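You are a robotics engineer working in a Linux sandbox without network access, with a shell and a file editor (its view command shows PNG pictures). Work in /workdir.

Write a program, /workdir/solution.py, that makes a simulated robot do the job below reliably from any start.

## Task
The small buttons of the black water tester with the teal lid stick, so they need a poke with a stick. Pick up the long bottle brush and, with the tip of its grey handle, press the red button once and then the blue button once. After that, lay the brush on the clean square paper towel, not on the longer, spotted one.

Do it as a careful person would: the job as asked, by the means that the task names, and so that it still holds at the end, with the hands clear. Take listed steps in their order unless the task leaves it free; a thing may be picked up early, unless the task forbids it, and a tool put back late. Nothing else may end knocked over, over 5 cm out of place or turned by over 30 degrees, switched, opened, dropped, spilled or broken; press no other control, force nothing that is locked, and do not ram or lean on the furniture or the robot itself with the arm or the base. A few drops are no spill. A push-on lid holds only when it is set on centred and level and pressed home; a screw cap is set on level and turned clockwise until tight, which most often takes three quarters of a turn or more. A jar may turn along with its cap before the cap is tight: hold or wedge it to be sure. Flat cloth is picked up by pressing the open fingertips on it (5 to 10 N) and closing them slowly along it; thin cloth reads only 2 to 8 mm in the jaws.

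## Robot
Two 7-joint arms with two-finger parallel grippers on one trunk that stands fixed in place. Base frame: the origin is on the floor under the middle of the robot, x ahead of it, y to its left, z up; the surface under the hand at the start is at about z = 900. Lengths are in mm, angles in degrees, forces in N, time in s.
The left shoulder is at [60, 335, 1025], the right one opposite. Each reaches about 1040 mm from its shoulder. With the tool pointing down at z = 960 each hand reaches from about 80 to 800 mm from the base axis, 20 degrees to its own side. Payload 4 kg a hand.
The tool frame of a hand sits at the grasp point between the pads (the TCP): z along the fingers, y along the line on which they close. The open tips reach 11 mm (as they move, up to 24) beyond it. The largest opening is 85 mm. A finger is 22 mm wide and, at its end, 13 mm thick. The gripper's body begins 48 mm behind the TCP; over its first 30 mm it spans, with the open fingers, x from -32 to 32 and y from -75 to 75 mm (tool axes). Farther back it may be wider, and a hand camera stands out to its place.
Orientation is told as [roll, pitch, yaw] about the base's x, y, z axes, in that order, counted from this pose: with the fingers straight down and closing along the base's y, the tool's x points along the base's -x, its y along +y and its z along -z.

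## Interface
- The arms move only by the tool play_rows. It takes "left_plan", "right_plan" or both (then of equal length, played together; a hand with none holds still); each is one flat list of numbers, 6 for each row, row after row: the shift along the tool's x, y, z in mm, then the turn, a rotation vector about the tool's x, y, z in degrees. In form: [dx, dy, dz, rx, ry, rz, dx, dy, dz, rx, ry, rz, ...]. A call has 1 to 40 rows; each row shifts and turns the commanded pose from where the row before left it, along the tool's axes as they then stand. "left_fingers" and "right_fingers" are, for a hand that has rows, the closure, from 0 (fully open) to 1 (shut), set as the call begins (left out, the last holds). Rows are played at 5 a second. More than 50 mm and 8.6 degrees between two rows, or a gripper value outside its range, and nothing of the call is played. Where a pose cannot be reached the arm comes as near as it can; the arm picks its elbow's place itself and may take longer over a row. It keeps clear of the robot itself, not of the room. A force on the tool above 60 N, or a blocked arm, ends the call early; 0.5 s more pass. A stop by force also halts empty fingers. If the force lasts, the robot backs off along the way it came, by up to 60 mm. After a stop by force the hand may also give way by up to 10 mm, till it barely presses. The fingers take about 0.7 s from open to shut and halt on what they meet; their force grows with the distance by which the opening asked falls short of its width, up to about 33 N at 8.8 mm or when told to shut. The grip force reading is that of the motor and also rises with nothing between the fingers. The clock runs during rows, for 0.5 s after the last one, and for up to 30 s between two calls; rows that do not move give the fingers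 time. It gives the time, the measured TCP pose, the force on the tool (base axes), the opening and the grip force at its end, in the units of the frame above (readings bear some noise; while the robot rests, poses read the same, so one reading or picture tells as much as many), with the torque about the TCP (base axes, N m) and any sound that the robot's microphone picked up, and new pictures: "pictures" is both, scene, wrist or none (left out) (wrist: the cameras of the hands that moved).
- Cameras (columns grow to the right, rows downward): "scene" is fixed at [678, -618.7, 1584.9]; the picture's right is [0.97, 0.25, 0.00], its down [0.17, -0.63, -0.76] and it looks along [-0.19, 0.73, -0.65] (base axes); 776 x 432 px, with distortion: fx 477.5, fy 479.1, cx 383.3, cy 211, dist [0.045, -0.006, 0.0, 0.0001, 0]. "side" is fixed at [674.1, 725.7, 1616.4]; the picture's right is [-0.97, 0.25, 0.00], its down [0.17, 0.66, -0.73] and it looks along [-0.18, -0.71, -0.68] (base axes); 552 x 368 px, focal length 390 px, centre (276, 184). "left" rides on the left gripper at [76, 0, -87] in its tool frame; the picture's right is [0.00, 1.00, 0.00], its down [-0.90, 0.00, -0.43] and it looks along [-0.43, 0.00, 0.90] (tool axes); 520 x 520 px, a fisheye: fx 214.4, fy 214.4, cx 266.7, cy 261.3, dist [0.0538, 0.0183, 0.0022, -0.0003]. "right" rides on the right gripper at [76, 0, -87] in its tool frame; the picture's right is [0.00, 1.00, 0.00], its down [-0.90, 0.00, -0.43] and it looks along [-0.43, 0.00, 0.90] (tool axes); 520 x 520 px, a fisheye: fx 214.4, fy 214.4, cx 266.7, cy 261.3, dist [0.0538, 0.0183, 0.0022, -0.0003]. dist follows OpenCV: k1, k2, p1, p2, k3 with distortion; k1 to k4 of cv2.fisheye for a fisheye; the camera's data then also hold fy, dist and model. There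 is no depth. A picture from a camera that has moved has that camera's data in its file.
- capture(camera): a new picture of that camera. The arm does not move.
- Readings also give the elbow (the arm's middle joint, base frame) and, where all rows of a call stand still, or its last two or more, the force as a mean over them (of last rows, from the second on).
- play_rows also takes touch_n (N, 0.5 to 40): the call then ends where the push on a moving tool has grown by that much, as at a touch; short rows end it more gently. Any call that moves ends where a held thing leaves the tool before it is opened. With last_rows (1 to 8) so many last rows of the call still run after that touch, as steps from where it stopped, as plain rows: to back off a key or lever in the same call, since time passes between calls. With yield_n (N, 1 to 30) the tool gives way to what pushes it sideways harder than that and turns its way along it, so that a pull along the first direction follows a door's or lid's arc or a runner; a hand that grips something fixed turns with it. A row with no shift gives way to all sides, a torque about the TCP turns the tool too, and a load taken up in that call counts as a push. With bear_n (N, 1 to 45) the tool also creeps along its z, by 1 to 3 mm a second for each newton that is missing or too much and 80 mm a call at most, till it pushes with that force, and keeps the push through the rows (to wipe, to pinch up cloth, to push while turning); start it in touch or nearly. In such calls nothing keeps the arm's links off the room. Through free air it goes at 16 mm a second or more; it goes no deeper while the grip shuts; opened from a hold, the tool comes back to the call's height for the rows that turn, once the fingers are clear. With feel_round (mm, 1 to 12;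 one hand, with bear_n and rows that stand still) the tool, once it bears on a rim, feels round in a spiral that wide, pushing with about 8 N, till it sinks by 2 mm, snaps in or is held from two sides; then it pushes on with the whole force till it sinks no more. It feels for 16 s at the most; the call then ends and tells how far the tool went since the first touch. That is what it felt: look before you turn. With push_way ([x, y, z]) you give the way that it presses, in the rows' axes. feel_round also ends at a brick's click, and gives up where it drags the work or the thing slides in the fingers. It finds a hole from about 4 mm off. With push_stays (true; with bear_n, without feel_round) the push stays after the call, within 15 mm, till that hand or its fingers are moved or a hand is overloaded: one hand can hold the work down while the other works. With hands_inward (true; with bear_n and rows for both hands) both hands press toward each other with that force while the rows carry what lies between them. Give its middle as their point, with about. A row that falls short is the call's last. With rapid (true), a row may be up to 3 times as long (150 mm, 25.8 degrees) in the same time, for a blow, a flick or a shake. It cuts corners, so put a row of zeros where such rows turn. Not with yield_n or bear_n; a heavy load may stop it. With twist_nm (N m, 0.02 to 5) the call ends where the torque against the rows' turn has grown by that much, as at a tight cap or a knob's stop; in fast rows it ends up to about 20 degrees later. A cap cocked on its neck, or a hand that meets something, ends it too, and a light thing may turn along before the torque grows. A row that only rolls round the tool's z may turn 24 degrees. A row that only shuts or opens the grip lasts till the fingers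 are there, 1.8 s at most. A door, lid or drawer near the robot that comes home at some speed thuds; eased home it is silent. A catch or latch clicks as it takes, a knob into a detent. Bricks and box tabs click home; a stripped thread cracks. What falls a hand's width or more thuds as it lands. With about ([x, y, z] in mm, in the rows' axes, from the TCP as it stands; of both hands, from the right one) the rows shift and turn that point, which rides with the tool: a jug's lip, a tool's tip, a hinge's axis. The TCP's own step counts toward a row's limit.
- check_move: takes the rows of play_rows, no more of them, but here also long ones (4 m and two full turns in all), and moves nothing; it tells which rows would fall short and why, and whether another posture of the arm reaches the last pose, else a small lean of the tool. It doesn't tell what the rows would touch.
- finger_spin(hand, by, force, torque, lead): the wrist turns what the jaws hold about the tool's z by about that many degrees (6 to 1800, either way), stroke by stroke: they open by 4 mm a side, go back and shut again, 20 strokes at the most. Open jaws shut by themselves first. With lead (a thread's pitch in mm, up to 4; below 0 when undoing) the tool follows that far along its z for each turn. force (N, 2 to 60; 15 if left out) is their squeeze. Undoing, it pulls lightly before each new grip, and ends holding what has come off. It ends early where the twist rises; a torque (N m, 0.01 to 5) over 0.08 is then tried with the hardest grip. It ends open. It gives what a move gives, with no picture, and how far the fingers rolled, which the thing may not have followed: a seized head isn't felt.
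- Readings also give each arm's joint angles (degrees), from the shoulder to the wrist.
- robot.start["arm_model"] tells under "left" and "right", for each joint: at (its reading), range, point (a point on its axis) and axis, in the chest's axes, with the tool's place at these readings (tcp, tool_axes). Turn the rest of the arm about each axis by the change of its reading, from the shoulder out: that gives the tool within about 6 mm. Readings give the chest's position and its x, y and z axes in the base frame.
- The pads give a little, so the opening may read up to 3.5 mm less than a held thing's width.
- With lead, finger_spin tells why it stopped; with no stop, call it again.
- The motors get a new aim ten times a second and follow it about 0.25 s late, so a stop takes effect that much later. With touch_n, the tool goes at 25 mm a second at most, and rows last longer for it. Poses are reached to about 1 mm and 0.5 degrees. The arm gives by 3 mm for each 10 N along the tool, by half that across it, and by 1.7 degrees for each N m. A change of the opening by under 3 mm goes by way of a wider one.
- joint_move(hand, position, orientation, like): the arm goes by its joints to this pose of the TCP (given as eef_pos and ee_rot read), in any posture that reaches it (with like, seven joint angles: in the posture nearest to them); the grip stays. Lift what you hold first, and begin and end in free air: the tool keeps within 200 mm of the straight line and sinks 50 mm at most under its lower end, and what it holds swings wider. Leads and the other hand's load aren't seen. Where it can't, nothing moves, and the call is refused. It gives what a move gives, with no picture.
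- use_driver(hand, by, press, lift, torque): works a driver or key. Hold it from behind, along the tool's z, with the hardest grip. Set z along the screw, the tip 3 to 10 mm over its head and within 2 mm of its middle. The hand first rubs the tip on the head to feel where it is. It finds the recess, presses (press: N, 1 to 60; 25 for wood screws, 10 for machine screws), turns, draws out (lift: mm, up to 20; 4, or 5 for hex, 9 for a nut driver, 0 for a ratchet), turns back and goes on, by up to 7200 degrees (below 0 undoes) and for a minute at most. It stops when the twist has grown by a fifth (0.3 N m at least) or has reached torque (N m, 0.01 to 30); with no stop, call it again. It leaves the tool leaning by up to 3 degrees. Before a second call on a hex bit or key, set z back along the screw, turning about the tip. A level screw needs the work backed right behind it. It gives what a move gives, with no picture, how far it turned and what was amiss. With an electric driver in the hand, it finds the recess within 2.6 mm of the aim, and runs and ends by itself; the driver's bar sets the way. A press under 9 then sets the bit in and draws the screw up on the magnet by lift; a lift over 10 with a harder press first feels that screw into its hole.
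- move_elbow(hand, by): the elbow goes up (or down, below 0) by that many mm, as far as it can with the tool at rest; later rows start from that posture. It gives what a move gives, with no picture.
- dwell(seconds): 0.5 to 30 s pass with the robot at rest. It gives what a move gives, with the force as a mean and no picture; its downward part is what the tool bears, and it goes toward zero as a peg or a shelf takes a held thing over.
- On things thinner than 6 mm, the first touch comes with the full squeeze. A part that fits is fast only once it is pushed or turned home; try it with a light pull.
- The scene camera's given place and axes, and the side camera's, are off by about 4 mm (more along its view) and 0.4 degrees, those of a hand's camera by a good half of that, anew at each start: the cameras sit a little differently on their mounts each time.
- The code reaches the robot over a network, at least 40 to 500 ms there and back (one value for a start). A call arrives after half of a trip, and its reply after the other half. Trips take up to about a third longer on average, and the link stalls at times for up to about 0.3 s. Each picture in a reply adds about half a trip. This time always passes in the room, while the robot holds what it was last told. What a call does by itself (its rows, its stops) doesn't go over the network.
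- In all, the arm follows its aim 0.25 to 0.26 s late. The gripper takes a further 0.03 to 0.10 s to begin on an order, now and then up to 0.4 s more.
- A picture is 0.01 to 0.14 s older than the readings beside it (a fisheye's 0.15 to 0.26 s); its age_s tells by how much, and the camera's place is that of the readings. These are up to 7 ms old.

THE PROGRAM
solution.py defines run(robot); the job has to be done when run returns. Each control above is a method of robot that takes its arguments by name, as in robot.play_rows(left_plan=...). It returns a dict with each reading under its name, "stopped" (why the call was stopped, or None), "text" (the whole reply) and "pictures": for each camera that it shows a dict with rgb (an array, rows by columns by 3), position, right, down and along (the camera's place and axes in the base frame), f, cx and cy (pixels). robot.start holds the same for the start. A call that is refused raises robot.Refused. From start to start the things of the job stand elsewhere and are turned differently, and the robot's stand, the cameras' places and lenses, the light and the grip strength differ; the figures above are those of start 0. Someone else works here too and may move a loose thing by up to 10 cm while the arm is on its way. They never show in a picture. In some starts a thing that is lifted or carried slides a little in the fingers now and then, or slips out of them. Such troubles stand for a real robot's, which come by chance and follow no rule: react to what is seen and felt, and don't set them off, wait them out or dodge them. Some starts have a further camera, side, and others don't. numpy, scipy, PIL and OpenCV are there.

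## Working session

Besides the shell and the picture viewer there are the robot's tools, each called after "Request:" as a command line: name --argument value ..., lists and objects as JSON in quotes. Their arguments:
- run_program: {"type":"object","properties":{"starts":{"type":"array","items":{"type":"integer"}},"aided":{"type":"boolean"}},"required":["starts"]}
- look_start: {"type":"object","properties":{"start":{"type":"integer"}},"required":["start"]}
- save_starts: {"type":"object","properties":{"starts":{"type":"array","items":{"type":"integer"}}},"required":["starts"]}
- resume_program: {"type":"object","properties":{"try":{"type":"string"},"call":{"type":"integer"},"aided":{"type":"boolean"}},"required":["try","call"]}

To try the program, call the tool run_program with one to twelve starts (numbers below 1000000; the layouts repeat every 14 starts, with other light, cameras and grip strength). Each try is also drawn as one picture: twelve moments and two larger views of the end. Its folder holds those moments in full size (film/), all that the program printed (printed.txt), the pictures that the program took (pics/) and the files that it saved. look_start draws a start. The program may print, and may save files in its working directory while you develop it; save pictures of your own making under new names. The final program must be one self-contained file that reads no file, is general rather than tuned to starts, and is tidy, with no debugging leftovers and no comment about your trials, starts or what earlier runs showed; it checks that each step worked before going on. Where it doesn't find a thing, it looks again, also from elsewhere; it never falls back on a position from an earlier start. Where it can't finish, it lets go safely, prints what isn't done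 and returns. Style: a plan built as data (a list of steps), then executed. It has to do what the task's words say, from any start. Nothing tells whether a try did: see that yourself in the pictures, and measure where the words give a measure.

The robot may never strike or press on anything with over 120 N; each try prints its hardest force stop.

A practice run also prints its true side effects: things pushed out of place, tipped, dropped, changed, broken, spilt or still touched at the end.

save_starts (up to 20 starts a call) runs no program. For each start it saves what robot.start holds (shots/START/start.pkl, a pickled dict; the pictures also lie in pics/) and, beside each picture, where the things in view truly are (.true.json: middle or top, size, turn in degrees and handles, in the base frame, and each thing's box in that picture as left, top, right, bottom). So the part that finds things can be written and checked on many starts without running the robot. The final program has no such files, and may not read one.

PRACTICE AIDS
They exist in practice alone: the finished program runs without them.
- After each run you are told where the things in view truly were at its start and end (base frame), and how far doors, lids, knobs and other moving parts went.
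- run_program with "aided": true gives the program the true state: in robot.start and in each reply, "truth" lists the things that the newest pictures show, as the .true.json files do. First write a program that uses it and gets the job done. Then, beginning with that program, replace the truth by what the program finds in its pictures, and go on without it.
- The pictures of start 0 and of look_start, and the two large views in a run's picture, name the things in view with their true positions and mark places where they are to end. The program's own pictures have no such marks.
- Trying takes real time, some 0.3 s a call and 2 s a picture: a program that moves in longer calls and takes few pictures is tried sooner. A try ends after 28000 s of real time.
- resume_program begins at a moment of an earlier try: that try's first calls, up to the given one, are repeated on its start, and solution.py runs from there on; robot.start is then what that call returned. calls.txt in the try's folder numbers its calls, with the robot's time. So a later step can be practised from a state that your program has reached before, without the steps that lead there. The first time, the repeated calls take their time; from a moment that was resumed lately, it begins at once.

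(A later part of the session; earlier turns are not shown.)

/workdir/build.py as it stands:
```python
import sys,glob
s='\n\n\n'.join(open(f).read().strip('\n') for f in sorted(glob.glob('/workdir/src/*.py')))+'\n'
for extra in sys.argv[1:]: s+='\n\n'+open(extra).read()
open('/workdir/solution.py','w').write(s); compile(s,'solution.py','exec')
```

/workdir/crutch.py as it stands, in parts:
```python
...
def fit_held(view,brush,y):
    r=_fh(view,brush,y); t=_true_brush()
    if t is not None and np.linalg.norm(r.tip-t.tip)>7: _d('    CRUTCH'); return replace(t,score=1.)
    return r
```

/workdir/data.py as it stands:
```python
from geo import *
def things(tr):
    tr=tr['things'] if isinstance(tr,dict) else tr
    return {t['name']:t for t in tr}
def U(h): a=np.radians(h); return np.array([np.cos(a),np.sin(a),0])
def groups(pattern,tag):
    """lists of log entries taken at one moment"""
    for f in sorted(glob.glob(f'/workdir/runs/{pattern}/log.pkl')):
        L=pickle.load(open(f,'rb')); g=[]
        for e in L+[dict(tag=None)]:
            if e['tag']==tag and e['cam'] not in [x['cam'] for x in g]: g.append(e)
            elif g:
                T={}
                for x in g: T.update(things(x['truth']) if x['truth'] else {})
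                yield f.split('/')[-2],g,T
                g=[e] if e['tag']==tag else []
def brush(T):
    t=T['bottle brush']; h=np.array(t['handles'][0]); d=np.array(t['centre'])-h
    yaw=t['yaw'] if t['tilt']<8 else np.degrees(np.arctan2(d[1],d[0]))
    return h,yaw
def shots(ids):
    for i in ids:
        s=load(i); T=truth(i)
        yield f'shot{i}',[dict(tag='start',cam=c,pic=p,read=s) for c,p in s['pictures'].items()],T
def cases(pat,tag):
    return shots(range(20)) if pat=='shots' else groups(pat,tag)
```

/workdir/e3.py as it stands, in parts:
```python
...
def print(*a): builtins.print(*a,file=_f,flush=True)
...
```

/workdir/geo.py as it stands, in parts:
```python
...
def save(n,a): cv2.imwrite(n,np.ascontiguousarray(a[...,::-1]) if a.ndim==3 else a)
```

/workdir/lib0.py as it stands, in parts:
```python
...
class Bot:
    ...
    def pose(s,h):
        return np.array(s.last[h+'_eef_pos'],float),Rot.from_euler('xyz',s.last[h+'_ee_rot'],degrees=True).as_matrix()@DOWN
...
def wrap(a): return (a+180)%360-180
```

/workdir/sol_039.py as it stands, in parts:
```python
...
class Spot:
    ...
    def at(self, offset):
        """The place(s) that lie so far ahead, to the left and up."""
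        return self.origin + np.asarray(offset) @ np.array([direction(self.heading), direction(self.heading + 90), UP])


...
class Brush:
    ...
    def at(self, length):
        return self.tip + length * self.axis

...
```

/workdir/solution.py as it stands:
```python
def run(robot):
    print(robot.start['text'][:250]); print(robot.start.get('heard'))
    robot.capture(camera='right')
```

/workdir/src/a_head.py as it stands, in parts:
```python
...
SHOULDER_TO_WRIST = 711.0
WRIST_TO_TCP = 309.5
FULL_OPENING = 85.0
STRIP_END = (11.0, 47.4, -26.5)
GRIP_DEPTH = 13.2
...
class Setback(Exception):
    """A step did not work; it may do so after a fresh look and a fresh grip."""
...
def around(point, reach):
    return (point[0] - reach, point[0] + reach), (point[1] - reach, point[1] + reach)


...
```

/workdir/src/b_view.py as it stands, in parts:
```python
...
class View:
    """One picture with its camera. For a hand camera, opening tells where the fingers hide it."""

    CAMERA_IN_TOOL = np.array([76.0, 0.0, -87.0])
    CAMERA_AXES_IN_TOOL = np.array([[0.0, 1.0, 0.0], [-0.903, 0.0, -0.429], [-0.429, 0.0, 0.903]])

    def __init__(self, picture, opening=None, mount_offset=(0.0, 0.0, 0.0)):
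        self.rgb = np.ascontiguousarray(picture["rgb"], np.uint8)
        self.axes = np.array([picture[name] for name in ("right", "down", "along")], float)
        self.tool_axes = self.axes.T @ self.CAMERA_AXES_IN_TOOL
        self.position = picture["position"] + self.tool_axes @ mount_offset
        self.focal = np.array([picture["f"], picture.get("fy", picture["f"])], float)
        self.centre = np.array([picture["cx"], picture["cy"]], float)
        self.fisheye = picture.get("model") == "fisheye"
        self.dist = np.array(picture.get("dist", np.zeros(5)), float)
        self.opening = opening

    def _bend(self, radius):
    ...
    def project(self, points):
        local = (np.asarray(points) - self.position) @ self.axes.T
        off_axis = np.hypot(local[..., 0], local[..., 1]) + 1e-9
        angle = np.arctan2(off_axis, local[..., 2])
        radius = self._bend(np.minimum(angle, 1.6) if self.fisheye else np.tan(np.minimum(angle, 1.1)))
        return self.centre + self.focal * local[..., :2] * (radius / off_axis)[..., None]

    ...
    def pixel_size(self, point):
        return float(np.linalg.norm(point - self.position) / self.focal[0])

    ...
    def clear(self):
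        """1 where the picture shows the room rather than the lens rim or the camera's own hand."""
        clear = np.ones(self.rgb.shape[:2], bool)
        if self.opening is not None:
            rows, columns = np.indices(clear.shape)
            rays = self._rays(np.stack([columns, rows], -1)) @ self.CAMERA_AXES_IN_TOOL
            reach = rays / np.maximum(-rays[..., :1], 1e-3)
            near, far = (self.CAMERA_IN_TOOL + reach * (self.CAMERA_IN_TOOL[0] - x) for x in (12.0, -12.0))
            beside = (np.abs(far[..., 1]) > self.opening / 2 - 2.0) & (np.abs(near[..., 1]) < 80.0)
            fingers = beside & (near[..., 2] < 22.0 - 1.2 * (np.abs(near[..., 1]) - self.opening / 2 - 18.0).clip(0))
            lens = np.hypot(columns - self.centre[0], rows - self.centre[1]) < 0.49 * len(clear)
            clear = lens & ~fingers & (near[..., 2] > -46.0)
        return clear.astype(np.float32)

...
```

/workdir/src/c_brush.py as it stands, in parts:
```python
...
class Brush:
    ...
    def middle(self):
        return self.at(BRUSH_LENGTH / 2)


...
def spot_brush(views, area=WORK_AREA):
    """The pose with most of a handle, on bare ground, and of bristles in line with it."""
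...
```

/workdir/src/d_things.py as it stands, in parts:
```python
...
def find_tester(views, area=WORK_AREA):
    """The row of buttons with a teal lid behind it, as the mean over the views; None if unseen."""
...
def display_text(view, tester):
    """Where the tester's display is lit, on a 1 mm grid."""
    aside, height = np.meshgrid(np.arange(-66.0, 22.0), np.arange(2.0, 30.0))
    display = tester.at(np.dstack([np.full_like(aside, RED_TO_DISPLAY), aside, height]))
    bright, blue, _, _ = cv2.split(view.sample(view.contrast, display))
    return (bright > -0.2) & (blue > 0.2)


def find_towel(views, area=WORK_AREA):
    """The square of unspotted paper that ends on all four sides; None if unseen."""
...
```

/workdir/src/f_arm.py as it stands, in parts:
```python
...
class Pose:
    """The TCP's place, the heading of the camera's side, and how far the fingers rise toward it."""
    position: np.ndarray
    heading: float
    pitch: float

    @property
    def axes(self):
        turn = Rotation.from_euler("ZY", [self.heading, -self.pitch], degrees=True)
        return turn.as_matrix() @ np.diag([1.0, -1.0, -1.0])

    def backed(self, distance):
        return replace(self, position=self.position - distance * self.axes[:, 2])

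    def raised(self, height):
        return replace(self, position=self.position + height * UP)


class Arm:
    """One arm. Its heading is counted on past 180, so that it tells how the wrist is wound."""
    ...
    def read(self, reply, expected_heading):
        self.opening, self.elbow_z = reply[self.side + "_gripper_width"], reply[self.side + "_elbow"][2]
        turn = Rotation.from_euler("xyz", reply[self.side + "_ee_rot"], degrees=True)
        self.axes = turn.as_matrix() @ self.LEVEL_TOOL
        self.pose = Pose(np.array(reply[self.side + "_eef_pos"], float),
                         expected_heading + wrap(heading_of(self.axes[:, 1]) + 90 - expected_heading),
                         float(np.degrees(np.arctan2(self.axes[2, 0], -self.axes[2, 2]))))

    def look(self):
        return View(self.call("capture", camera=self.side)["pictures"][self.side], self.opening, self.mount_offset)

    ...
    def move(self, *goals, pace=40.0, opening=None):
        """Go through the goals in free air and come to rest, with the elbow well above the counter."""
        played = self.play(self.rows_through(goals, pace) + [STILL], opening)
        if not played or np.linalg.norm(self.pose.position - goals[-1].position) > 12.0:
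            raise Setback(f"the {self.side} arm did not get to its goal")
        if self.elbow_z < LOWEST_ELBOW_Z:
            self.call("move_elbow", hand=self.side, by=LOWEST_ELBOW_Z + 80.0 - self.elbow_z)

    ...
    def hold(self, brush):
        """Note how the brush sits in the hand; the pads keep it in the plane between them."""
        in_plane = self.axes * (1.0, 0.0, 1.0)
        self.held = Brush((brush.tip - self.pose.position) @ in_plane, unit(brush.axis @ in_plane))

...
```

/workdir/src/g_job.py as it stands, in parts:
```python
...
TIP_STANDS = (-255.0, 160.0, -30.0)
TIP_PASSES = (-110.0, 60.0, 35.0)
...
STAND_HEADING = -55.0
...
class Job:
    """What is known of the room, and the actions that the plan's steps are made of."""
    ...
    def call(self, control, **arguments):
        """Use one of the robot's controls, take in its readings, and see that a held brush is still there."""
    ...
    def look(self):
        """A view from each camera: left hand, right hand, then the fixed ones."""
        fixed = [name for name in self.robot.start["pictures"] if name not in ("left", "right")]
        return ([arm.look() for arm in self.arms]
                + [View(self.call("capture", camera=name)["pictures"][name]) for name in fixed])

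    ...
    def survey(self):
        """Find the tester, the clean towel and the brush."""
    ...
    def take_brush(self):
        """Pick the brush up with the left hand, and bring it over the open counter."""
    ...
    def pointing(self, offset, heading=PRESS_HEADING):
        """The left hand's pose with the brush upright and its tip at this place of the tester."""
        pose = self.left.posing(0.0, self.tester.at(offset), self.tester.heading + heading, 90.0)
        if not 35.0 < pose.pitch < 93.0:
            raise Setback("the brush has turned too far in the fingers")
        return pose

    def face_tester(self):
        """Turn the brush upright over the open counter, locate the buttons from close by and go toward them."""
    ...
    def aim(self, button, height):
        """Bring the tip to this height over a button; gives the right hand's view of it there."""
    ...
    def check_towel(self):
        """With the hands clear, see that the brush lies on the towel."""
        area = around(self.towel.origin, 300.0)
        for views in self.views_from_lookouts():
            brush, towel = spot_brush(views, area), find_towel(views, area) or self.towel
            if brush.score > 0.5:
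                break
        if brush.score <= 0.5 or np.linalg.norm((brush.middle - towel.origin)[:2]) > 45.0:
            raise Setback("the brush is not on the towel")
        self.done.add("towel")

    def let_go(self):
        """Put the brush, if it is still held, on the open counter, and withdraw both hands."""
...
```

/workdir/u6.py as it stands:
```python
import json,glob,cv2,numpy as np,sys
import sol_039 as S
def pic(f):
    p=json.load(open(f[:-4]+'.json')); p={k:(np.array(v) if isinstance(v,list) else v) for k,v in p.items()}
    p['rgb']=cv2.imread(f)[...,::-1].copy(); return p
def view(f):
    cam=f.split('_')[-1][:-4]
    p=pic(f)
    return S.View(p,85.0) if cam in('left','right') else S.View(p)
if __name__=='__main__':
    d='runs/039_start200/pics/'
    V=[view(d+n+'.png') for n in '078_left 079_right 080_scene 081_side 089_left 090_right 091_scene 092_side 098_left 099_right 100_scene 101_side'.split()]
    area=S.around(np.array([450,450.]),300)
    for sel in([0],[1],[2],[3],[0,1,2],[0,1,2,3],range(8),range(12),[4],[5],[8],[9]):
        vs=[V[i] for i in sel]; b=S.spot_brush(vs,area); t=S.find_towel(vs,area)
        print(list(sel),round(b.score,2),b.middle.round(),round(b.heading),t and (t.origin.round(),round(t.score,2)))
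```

```bash
cd /workdir && python - <<'EOF'
def sub(p,a,b):
    s=open(p).read(); assert s.count(a)==1,(p,a,s.count(a)); open(p,'w').write(s.replace(a,b))
sub('src/a_head.py','WRIST_TO_TCP = 309.5\n','WRIST_TO_TCP = 309.5\nARM_RADIUS = 85.0\n')
sub('src/b_view.py','''    """One picture with its camera. For a hand camera, opening tells where the fingers hide it."""''',
'''    """One picture with its camera; the fingers' opening and points along the arms tell what is hidden."""''')
sub('src/b_view.py','mount_offset=(0.0, 0.0, 0.0)):','mount_offset=(0.0, 0.0, 0.0), arm_points=()):')
sub('src/b_view.py','        self.opening = opening\n','        self.opening, self.arm_points = opening, arm_points\n')
sub('src/b_view.py','''rather than the lens rim or the camera's own hand."""
        clear = np.ones(self.rgb.shape[:2], bool)
''','''rather than the lens rim or the robot."""
        clear = np.ones(self.rgb.shape[:2], np.float32)
        for point in self.arm_points:
            cv2.circle(clear, self.project(point).astype(int).tolist(), int(ARM_RADIUS / self.pixel_size(point)), 0, -1)
''')
sub('src/b_view.py','''            clear = lens & ~fingers & (near[..., 2] > -46.0)
        return clear.astype(np.float32)''','''            clear *= lens & ~fingers & (near[..., 2] > -46.0)
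        return clear''')
sub('src/f_arm.py','''self.opening, self.elbow_z = reply[self.side + "_gripper_width"], reply[self.side + "_elbow"][2]''',
'''self.opening, self.elbow = reply[self.side + "_gripper_width"], reply[self.side + "_elbow"]''')
sub('src/f_arm.py','if self.elbow_z < ','if self.elbow[2] < ')
sub('src/f_arm.py','80.0 - self.elbow_z)','80.0 - self.elbow[2])')
sub('src/f_arm.py','''    def look(self):
''','''    @property
    def points(self):
        """Points along the arm, from the shoulder to the TCP."""
        joints = [self.shoulder, self.elbow, self.pose.backed(WRIST_TO_TCP).position, self.pose.position]
        return np.linspace(joints[:-1], joints[1:], 10).reshape(-1, 3)

    def look(self):
''')
sub('src/g_job.py','''        return ([arm.look() for arm in self.arms]
                + [View(self.call("capture", camera=name)["pictures"][name]) for name in fixed])''',
'''        points = np.vstack([arm.points for arm in self.arms])
        return ([arm.look() for arm in self.arms]
                + [View(self.call("capture", camera=name)["pictures"][name], arm_points=points) for name in fixed])''')
EOF
python build.py; awk 'length>120' solution.py; ls runs/*/log.pkl | wc -l
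cat > u7.py <<'EOF'
from data import *
import solution as S
def arms(read):
    P=[]
    for side in('left','right'):
        a=S.Arm.__new__(S.Arm); a.side=side; a.shoulder=np.multiply(S.SHOULDER,(1,1 if side=='left' else -1,1)); a.read(read,0.); P.append(a.points)
    return np.vstack(P)
def mk(e,mask=True):
    c=e['cam']
    return S.View(e['pic'],e['read'][c+'_gripper_width']) if c in('left','right') else S.View(e['pic'],arm_points=arms(e['read']) if mask else ())
if __name__=='__main__':
    ims=[]; seen=set()
    for run,g,T in groups('03[58]*','check_towel'):
        for e in g[2:]:
            k=tuple(np.round(np.array(e['pic']['position'])/150))
            if k in seen: continue
            seen.add(k); v=mk(e); a=v.rgb.copy(); a[v.clear<.5]=(a[v.clear<.5]*[1,.5,.5]).astype('u1'); ims.append(cv2.resize(a,(480,300)))
    ims=ims[:12]; ims+=[ims[0]*0]*(12-len(ims))
    save('z.png',np.vstack([np.hstack(ims[i:i+3]) for i in range(0,12,3)]))
EOF
python u7.py
```

```text
119
```

View /workdir/z.png

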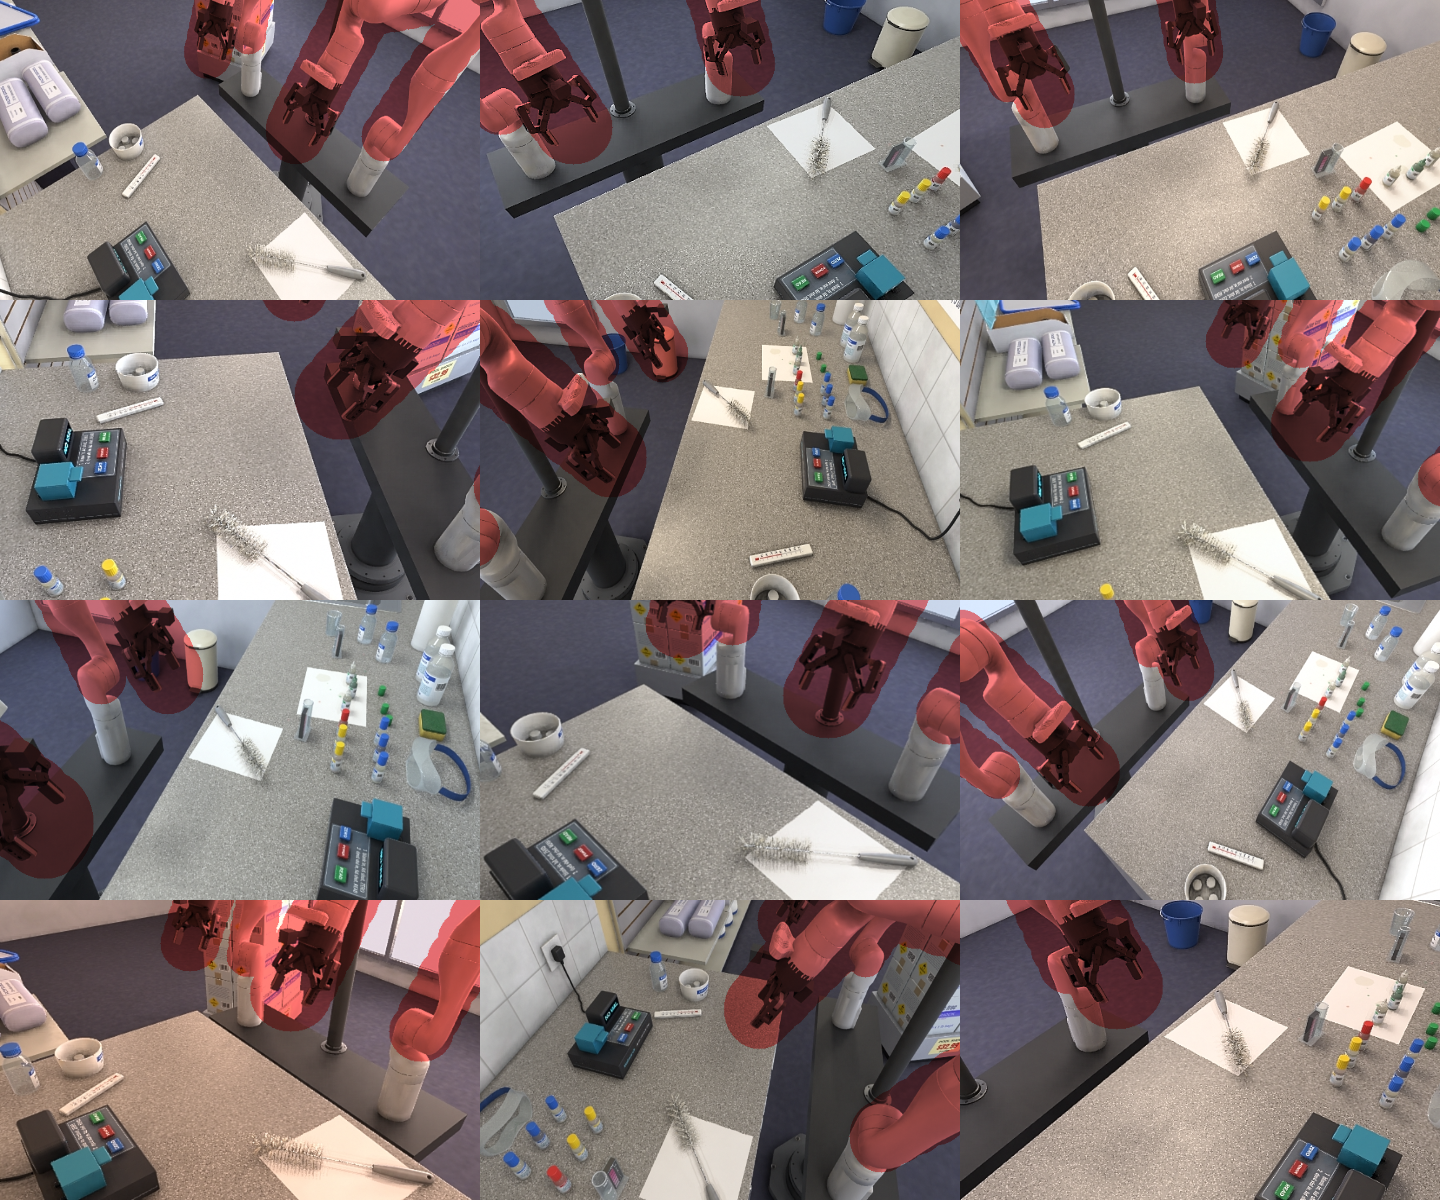

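```bash
cd /workdir && cat > u8.py <<'EOF'
from u7 import *
import u6
cv2.setNumThreads(1)
mode=sys.argv[1]
if mode=='check':
    run,g,T=next(groups('038*','check_towel')); rd=g[0]['read']
    d='runs/039_start200/pics/'
    import os
    names=sorted(f for f in os.listdir(d) if f.endswith('png'))
    for i,n in enumerate(names):
        if n.endswith('scene.png') and i>3 and i<140:
            g=[dict(cam=m.split('_')[1][:-4],pic=u6.pic(d+m),read=rd) for m in names[i-2:i+2]]
            if np.linalg.norm(g[0]['pic']['position'][:2]-(400,200))>60: continue
            V=[mk(e) for e in g]; area=S.around((450,450),300); b=S.spot_brush(V,area); t=S.find_towel(V,area)
            print(n,round(b.score,2),b.middle.round(),t and (t.origin.round(),round(t.score,2)))
    R=[]
    for run,g,T in groups('0[23]*','check_towel'):
        if 'spare paper towel' not in T or 'bottle brush' not in T: continue
        V=[mk(e) for e in g]; tw=np.array(T['spare paper towel']['centre']); br=np.array(T['bottle brush']['centre']); area=S.around(tw,300); r=[]
        for vs in(V,V[:1]):
            b=S.spot_brush(vs,area); t=S.find_towel(vs,area); r+=[b.score,np.linalg.norm((b.middle-br)[:2]),np.linalg.norm((t.origin-tw)[:2]) if t else -1]
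        R.append(r+[np.linalg.norm((br-tw)[:2])])
        if r[0]<1 or r[1]>22 or r[3]<1 or r[4]>22: print(run,np.round(r,1))
    R=np.array(R); print(len(R)); print(np.percentile(R,[0,5,50,95,100],axis=0).round(1))
else:
    R=[]
    for run,g,T in groups('03[3-8]*','survey'):
        if 'spare paper towel' not in T or 'bottle brush' not in T or 'power button' not in T: continue
        V=[mk(e) for e in g]; tw=np.array(T['spare paper towel']['centre']); h,yaw=brush(T)
        b=S.spot_brush(V); t=S.find_towel(V); k=S.find_tester(V)
        r=[b.score,np.linalg.norm((b.at(55)-h)[:2]),abs(S.wrap(b.heading-yaw)),np.linalg.norm((t.origin-tw)[:2]) if t else 99,t.score if t else 0,np.linalg.norm(k.origin-T['power button']['handles'][0]) if k else 99]
        R.append(r)
        if r[0]<1.15 or r[1]>25 or r[3]>15 or r[5]>15: print(run,np.round(r,1))
    R=np.array(R); print(len(R)); print(np.percentile(R,[0,5,50,95,100],axis=0).round(2))
EOF
export MALLOC_MMAP_THRESHOLD_=1000000000 MALLOC_TRIM_THRESHOLD_=2000000000 OMP_NUM_THREADS=1 OPENBLAS_NUM_THREADS=1; (python u8.py check > a.txt 2>&1 &  python u8.py survey > b.txt 2>&1; wait); cat a.txt b.txt
```

```text
Traceback (most recent call last):
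  File "/workdir/u8.py", line 4, in <module>
    mode=sys.argv[1]
         ^^^
NameError: name 'sys' is not defined. Did you forget to import 'sys'?
Traceback (most recent call last):
  File "/workdir/u8.py", line 4, in <module>
    mode=sys.argv[1]
         ^^^
NameError: name 'sys' is not defined. Did you forget to import 'sys'?
```

```bash
cd /workdir && sed -i 's/^import u6/import u6,sys/' u8.py; export MALLOC_MMAP_THRESHOLD_=1000000000 MALLOC_TRIM_THRESHOLD_=2000000000 OMP_NUM_THREADS=1 OPENBLAS_NUM_THREADS=1; (python u8.py check > a.txt 2>&1 &  python u8.py survey > b.txt 2>&1; wait); cat a.txt b.txt
```

```text
009_scene.png 0.25 [512. 512. 923.] (array([446., 450., 900.]), 0.87)
080_scene.png 1.43 [456. 450. 923.] (array([446., 454., 900.]), 0.62)
091_scene.png 1.35 [456. 455. 923.] None
139_scene.png 1.6 [448. 458. 923.] None
149_scene.png 1.64 [448. 458. 923.] None
196_scene.png 1.48 [458. 453. 923.] None
206_scene.png 1.41 [449. 444. 923.] None
251_scene.png 1.63 [447. 453. 923.] None
261_scene.png 1.48 [447. 453. 923.] None
305_scene.png 1.42 [447. 447. 923.] None
315_scene.png 1.51 [447. 447. 923.] None
358_scene.png 1.5 [447. 447. 923.] None
368_scene.png 1.56 [447. 447. 923.] None
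023_start23 [ 0.9  5.3  5.7  2.   7.9 -1. ]
023_start24 [ 1.4  4.   3.7  0.8 12.8  3.7]
026_start23 [ 1.   7.3  5.7  2.3  4.4 -1. ]
028_start100 [ 0.5 20.1  0.4  1.9 10.   3.7]
028_start100 [ 0.8 11.3  4.3  1.3 14.3  3.7]
028_start111 [ 0.8  5.6 -1.   2.8 21.7  5.3]
029_start119 [ 0.9  9.2  0.4  1.1 14.6  3.7]
029_start120 [  1.   14.4   0.4   0.5 226.1   0.4]
029_start123 [ 1.   8.9 -1.   1.5  8.9  5.3]
030_start112 [ 1.  11.  -1.   1.5 14.4  7.7]
030_start114 [1.  9.  3.7 1.4 9.  3.7]
030_start120 [  0.7  10.    0.4   0.6 186.    0.4]
035_start130 [  0.8  21.8  -1.    0.5 124.2  -1. ]
035_start135 [ 0.9  8.8  0.4  0.6 50.5  7.7]
038_start150 [1.6 9.5 3.7 0.9 9.5 5.3]
038_start152 [ 0.6  6.7  4.3  0.7 11.3  4.3]
038_start154 [ 0.7 15.9  7.7  1.7 14.4  5.3]
91
[[  0.5   1.4  -1.    0.5   1.5  -1.    1. ]
 [  0.8   2.6  -1.    0.8   2.7  -1.    1.4]
 [  1.4   7.2   3.7   2.2   9.    3.7   4.5]
 [  2.   13.1   5.8   2.9  19.2   5.7  10.8]
 [  2.3  21.8   7.7   3.2 226.1   7.7  21.9]]
55
[[ 1.4   1.47  0.    0.36  0.75  0.4 ]
 [ 1.83  3.64  0.    0.53  0.85  0.48]
 [ 2.41  8.49  2.    3.37  0.89  2.99]
 [ 2.81 16.59  4.07  5.01  0.91  8.52]
 [ 2.89 19.69  5.36  6.16  0.91  8.72]]
```

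```bash
cd /workdir && python - <<'EOF'
def sub(p,a,b):
    s=open(p).read(); assert s.count(a)==1,(p,a,s.count(a)); open(p,'w').write(s.replace(a,b))
sub('src/g_job.py','''            if brush.score > 0.5:
                break
        if brush.score <= 0.5 or np.linalg.norm((brush.middle - towel.origin)[:2]) > 45.0:
            raise Setback("the brush is not on the towel")
        self.done.add("towel")
''','''            if brush.score > 0.4 and np.linalg.norm((brush.middle - towel.origin)[:2]) < 45.0:
                self.done.add("towel")
                return
        raise Setback("the brush is not on the towel")
''')
EOF
cat > x7.py <<'EOF'
VARS=[(-28,),(-44,18)]
N=int(150)
def run(robot):
    job=Job(robot); out=[]; L=job.left; rng=np.random.default_rng(int(abs(robot.start['right_eef_pos'][0]*1e2))); grip=0
    def look():
        r=robot.capture(camera='right'); tr=r['truth']; tr=tr['things'] if isinstance(tr,dict) else tr
        t=[t for t in tr if t['name']=='bottle brush'][0]; v=View(r['pictures']['right'],85,job.right.mount_offset)
        return int(display_text(v,job.tester).sum()>60),t['handles'][0][2]-55-L.pose.position[2],v
    while len(out)<N and grip<25:
        grip+=1
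        try:
            job.survey(); job.take_brush(); job.face_tester(); job.aim('red',30.)
            s,dz,v=look(); dz0=dz
            for i in range(30):
                h=rng.uniform(-1,7); k=len(out)%len(VARS)
                if i%3==0:
                    seen=fit_held(v,L.brush,L.axes[:,1])
                    if seen.score>.6: L.hold(seen)
                c0=job.clicks
                g=job.pointing((0,0,h)); g.position[2]=969+h-dz
                L.move(g,pace=25.); h=L.pose.position[2]+dz-969; z0=L.pose.position[2]; hv=L.brush.tip[2]-969; cm=job.clicks-c0
                u=np.r_[L.axes[2],0,0,0]
                r=job.call('play_rows',left_plan=np.ravel([d*u for d in VARS[k]]+[STILL,STILL]).tolist()); c1=job.clicks-c0; z1=L.pose.position[2]
                L.jab(42.); d0=dz; b,dz,v=look()
                out.append((h,k,b!=s,c1,job.clicks-c0-c1,r['left_force'][2],z0-z1,L.opening,hv,grip,i,dz-d0,cm,bool(r['stopped']),L.pose.pitch)); s=b
                if dz-dz0>14 or L.opening<22.5 or len(out)>=N: break
            L.move(job.pointing(TIP_PASSES),job.pointing(TIP_STANDS,STAND_HEADING))
        except (Setback,robot.Refused) as e: pass
        job.let_go()
    np.savetxt('res.txt',out,'%.1f'); print(len(out),grip)
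EOF
sed 's/N=int(150)/N=40/' x7.py > x8.py; python build.py x8.py
cat > r4.py <<'EOF'
import numpy as np,glob,sys
A=[]
for f in sorted(sum((glob.glob(f'runs/{r}_*/res.txt') for r in sys.argv[1:]),[])):
    a=np.loadtxt(f,ndmin=2)
    if not len(a): continue
    bad=(a[:,2]==0)|(a[:,3]!=1)|(a[:,4]!=0); A.append(a)
    print(f[5:17],len(a),'grips',len(set(a[:,9])),'h-hv',np.percentile(a[:,0]-a[:,8],[10,50,90]).round(1),[(int(r[1]),'h',r[0].item(),r[2:5].astype(int).tolist(),'i',int(r[10])) for r in a[bad]][:8])
a=np.vstack(A); bad=(a[:,2]==0)|(a[:,3]!=1)|(a[:,4]!=0)
for st in np.unique(a[:,1]):
    m=a[:,1]==st; print(st,f'{bad[m].sum()}/{m.sum()}','F',np.percentile(a[m,5],[0,50,100]),'slide',np.percentile(a[m,11],[50,90,100]).round(1),'stops',a[m,13].sum(),' '.join(f'{h}:{bad[k].sum()}/{k.sum()}' for h in range(-4,16,2) for k in [m&(a[:,0]>=h)&(a[:,0]<h+2)] if k.any()))
EOF
```

```text
(no output)
```

Request:
run_program --starts '[207]' --aided true

```text
start 207: the program ran to its end; ended at 376 s after 236 calls; force stops 0; side effects: none; picture: runs/042_start207/film.png
truly, at the start (base frame, mm): bottle brush middle [518.0, -93.0, 932.0], turned -162.0 degrees; power button middle [830.0, 55.0, 966.0], slid to -0.0 (shut 0.0, open 3.0); zero button middle [830.0, 98.0, 966.0], slid to -0.0 (shut 0.0, open 3.0); spare paper towel middle [500.0, 350.0, 900.0]; chlorine tablet middle [732.0, -280.0, 911.0], turned -90.0 degrees; pool thermometer middle [780.0, -150.0, 907.0], turned -70.0 degrees; tablet tub middle [760.0, -280.0, 930.0], turned -90.0 degrees; read button middle [830.0, 5.0, 966.0], slid to -0.0 (shut 0.0, open 3.0); chlorine tablet middle [760.0, -308.0, 911.0], turned -90.0 degrees; chlorine tablet middle [788.0,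 -280.0, 911.0], turned -90.0 degrees; top right test bench drawer middle [701.0, -163.0, 769.0], slid to 0.0 (shut 0.0, open 655.0)
truly, at the end (base frame, mm): bottle brush middle [573.0, 66.0, 932.0], turned -54.0 degrees; power button middle [830.0, 55.0, 966.0], slid to -0.0 (shut 0.0, open 3.0); zero button middle [830.0, 98.0, 966.0], slid to -0.0 (shut 0.0, open 3.0); spare paper towel middle [500.0, 350.0, 900.0]; chlorine comparator middle [678.0, 454.0, 947.0], turned -96.0 degrees; yellow dropper cap middle [790.0, 340.0, 971.0], turned -85.0 degrees; dpd dye dropper middle [790.0, 340.0, 940.0], turned -85.0 degrees; yellow dropper cap middle [790.0, 410.0, 971.0], turned -82.0 degrees
truly, parts that move: power button slides from 0 (shut) to 3 (open) mm: -0 at the start, -0 to 3 on the way, -0 at the end; zero button slides from 0 (shut) to 3 (open) mm: -0 at the start, -0 to -0 on the way, -0 at the end; read button slides from 0 (shut) to 3 (open) mm: -0 at the start, -0 to -0 on the way, -0 at the end; top right test bench drawer slides from 0 (shut) to 655 (open) mm: 0 at the start, 0 to 0 on the way, 0 at the end; photometer lid turns from 0 (shut) to 88 (open) degrees: -0 at the start, -0 to -0 on the way, -0 at the end
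40 2
```

```bash
cd /workdir; python r4.py 042; head -20 runs/042*/res.txt
```

```text
042_start207 40 grips 2 h-hv [-0.8 -0.2  1.4] [(0, 'h', 4.3, [0, 2, 0], 'i', 6)]
0.0 1/20 F [14.8 19.3 22.7] slide [0.3 0.8 1.4] stops 0.0 -2:0/4 0:0/4 2:0/5 4:1/4 6:0/3
1.0 0/20 F [13.1  17.35 24.7 ] slide [0.3 1.4 1.9] stops 0.0 -2:0/4 0:0/7 2:0/5 4:0/3 6:0/1
0.5 0.0 1.0 1.0 0.0 19.0 7.9 24.2 0.8 1.0 0.0 0.8 0.0 0.0 70.7
2.9 1.0 1.0 1.0 0.0 17.9 9.4 24.2 2.4 1.0 1.0 -0.9 0.0 0.0 70.5
-1.4 0.0 1.0 1.0 0.0 20.6 5.8 24.2 -1.1 1.0 2.0 0.3 0.0 0.0 70.5
2.1 1.0 1.0 1.0 0.0 14.0 10.4 24.2 2.8 1.0 3.0 1.4 0.0 0.0 74.7
2.6 0.0 1.0 1.0 0.0 18.0 9.5 24.2 1.9 1.0 4.0 -0.6 0.0 0.0 74.6
0.2 1.0 1.0 1.0 0.0 19.8 7.8 24.2 0.1 1.0 5.0 0.8 0.0 0.0 74.9
4.3 0.0 0.0 2.0 0.0 19.1 12.0 24.2 4.9 1.0 6.0 0.8 0.0 0.0 76.8
4.6 1.0 1.0 1.0 0.0 15.8 11.6 24.2 4.6 1.0 7.0 -0.1 0.0 0.0 77.2
3.4 0.0 1.0 1.0 0.0 19.5 10.3 24.2 3.5 1.0 8.0 -0.2 0.0 0.0 76.9
1.3 1.0 1.0 1.0 0.0 17.4 9.0 24.2 2.3 1.0 9.0 0.3 0.0 0.0 78.9
5.5 0.0 1.0 1.0 0.0 15.7 12.7 24.2 6.2 1.0 10.0 0.5 0.0 0.0 78.9
0.5 1.0 1.0 1.0 0.0 22.1 7.6 24.2 0.6 1.0 11.0 -0.1 0.0 0.0 78.8
-1.2 0.0 1.0 1.0 0.0 20.1 6.5 24.2 0.4 1.0 12.0 0.3 0.0 0.0 81.4
-1.0 1.0 1.0 1.0 0.0 24.7 6.7 24.2 0.2 1.0 13.0 1.0 0.0 0.0 81.4
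6.8 0.0 1.0 1.0 0.0 14.8 13.2 24.2 7.0 1.0 14.0 -0.7 0.0 0.0 81.4
4.5 1.0 1.0 1.0 0.0 15.4 12.0 24.2 5.0 1.0 15.0 0.4 0.0 0.0 83.4
3.0 0.0 1.0 1.0 0.0 20.6 10.2 24.2 3.1 1.0 16.0 0.7 0.0 0.0 83.2
4.3 1.0 1.0 1.0 0.0 14.7 10.7 24.2 3.6 1.0 17.0 -0.6 0.0 0.0 83.2
1.1 0.0 1.0 1.0 0.0 20.5 8.5 24.2 1.6 1.0 18.0 0.2 0.0 0.0 84.3
1.8 1.0 1.0 1.0 0.0 17.0 9.1 24.2 2.1 1.0 19.0 0.1 0.0 0.0 84.5
```

```bash
cd /workdir && sed -i 's/range(30)/range(20)/; s/N=int(150)/N=160/' x7.py && python build.py x7.py
```

```text
(no output)
```

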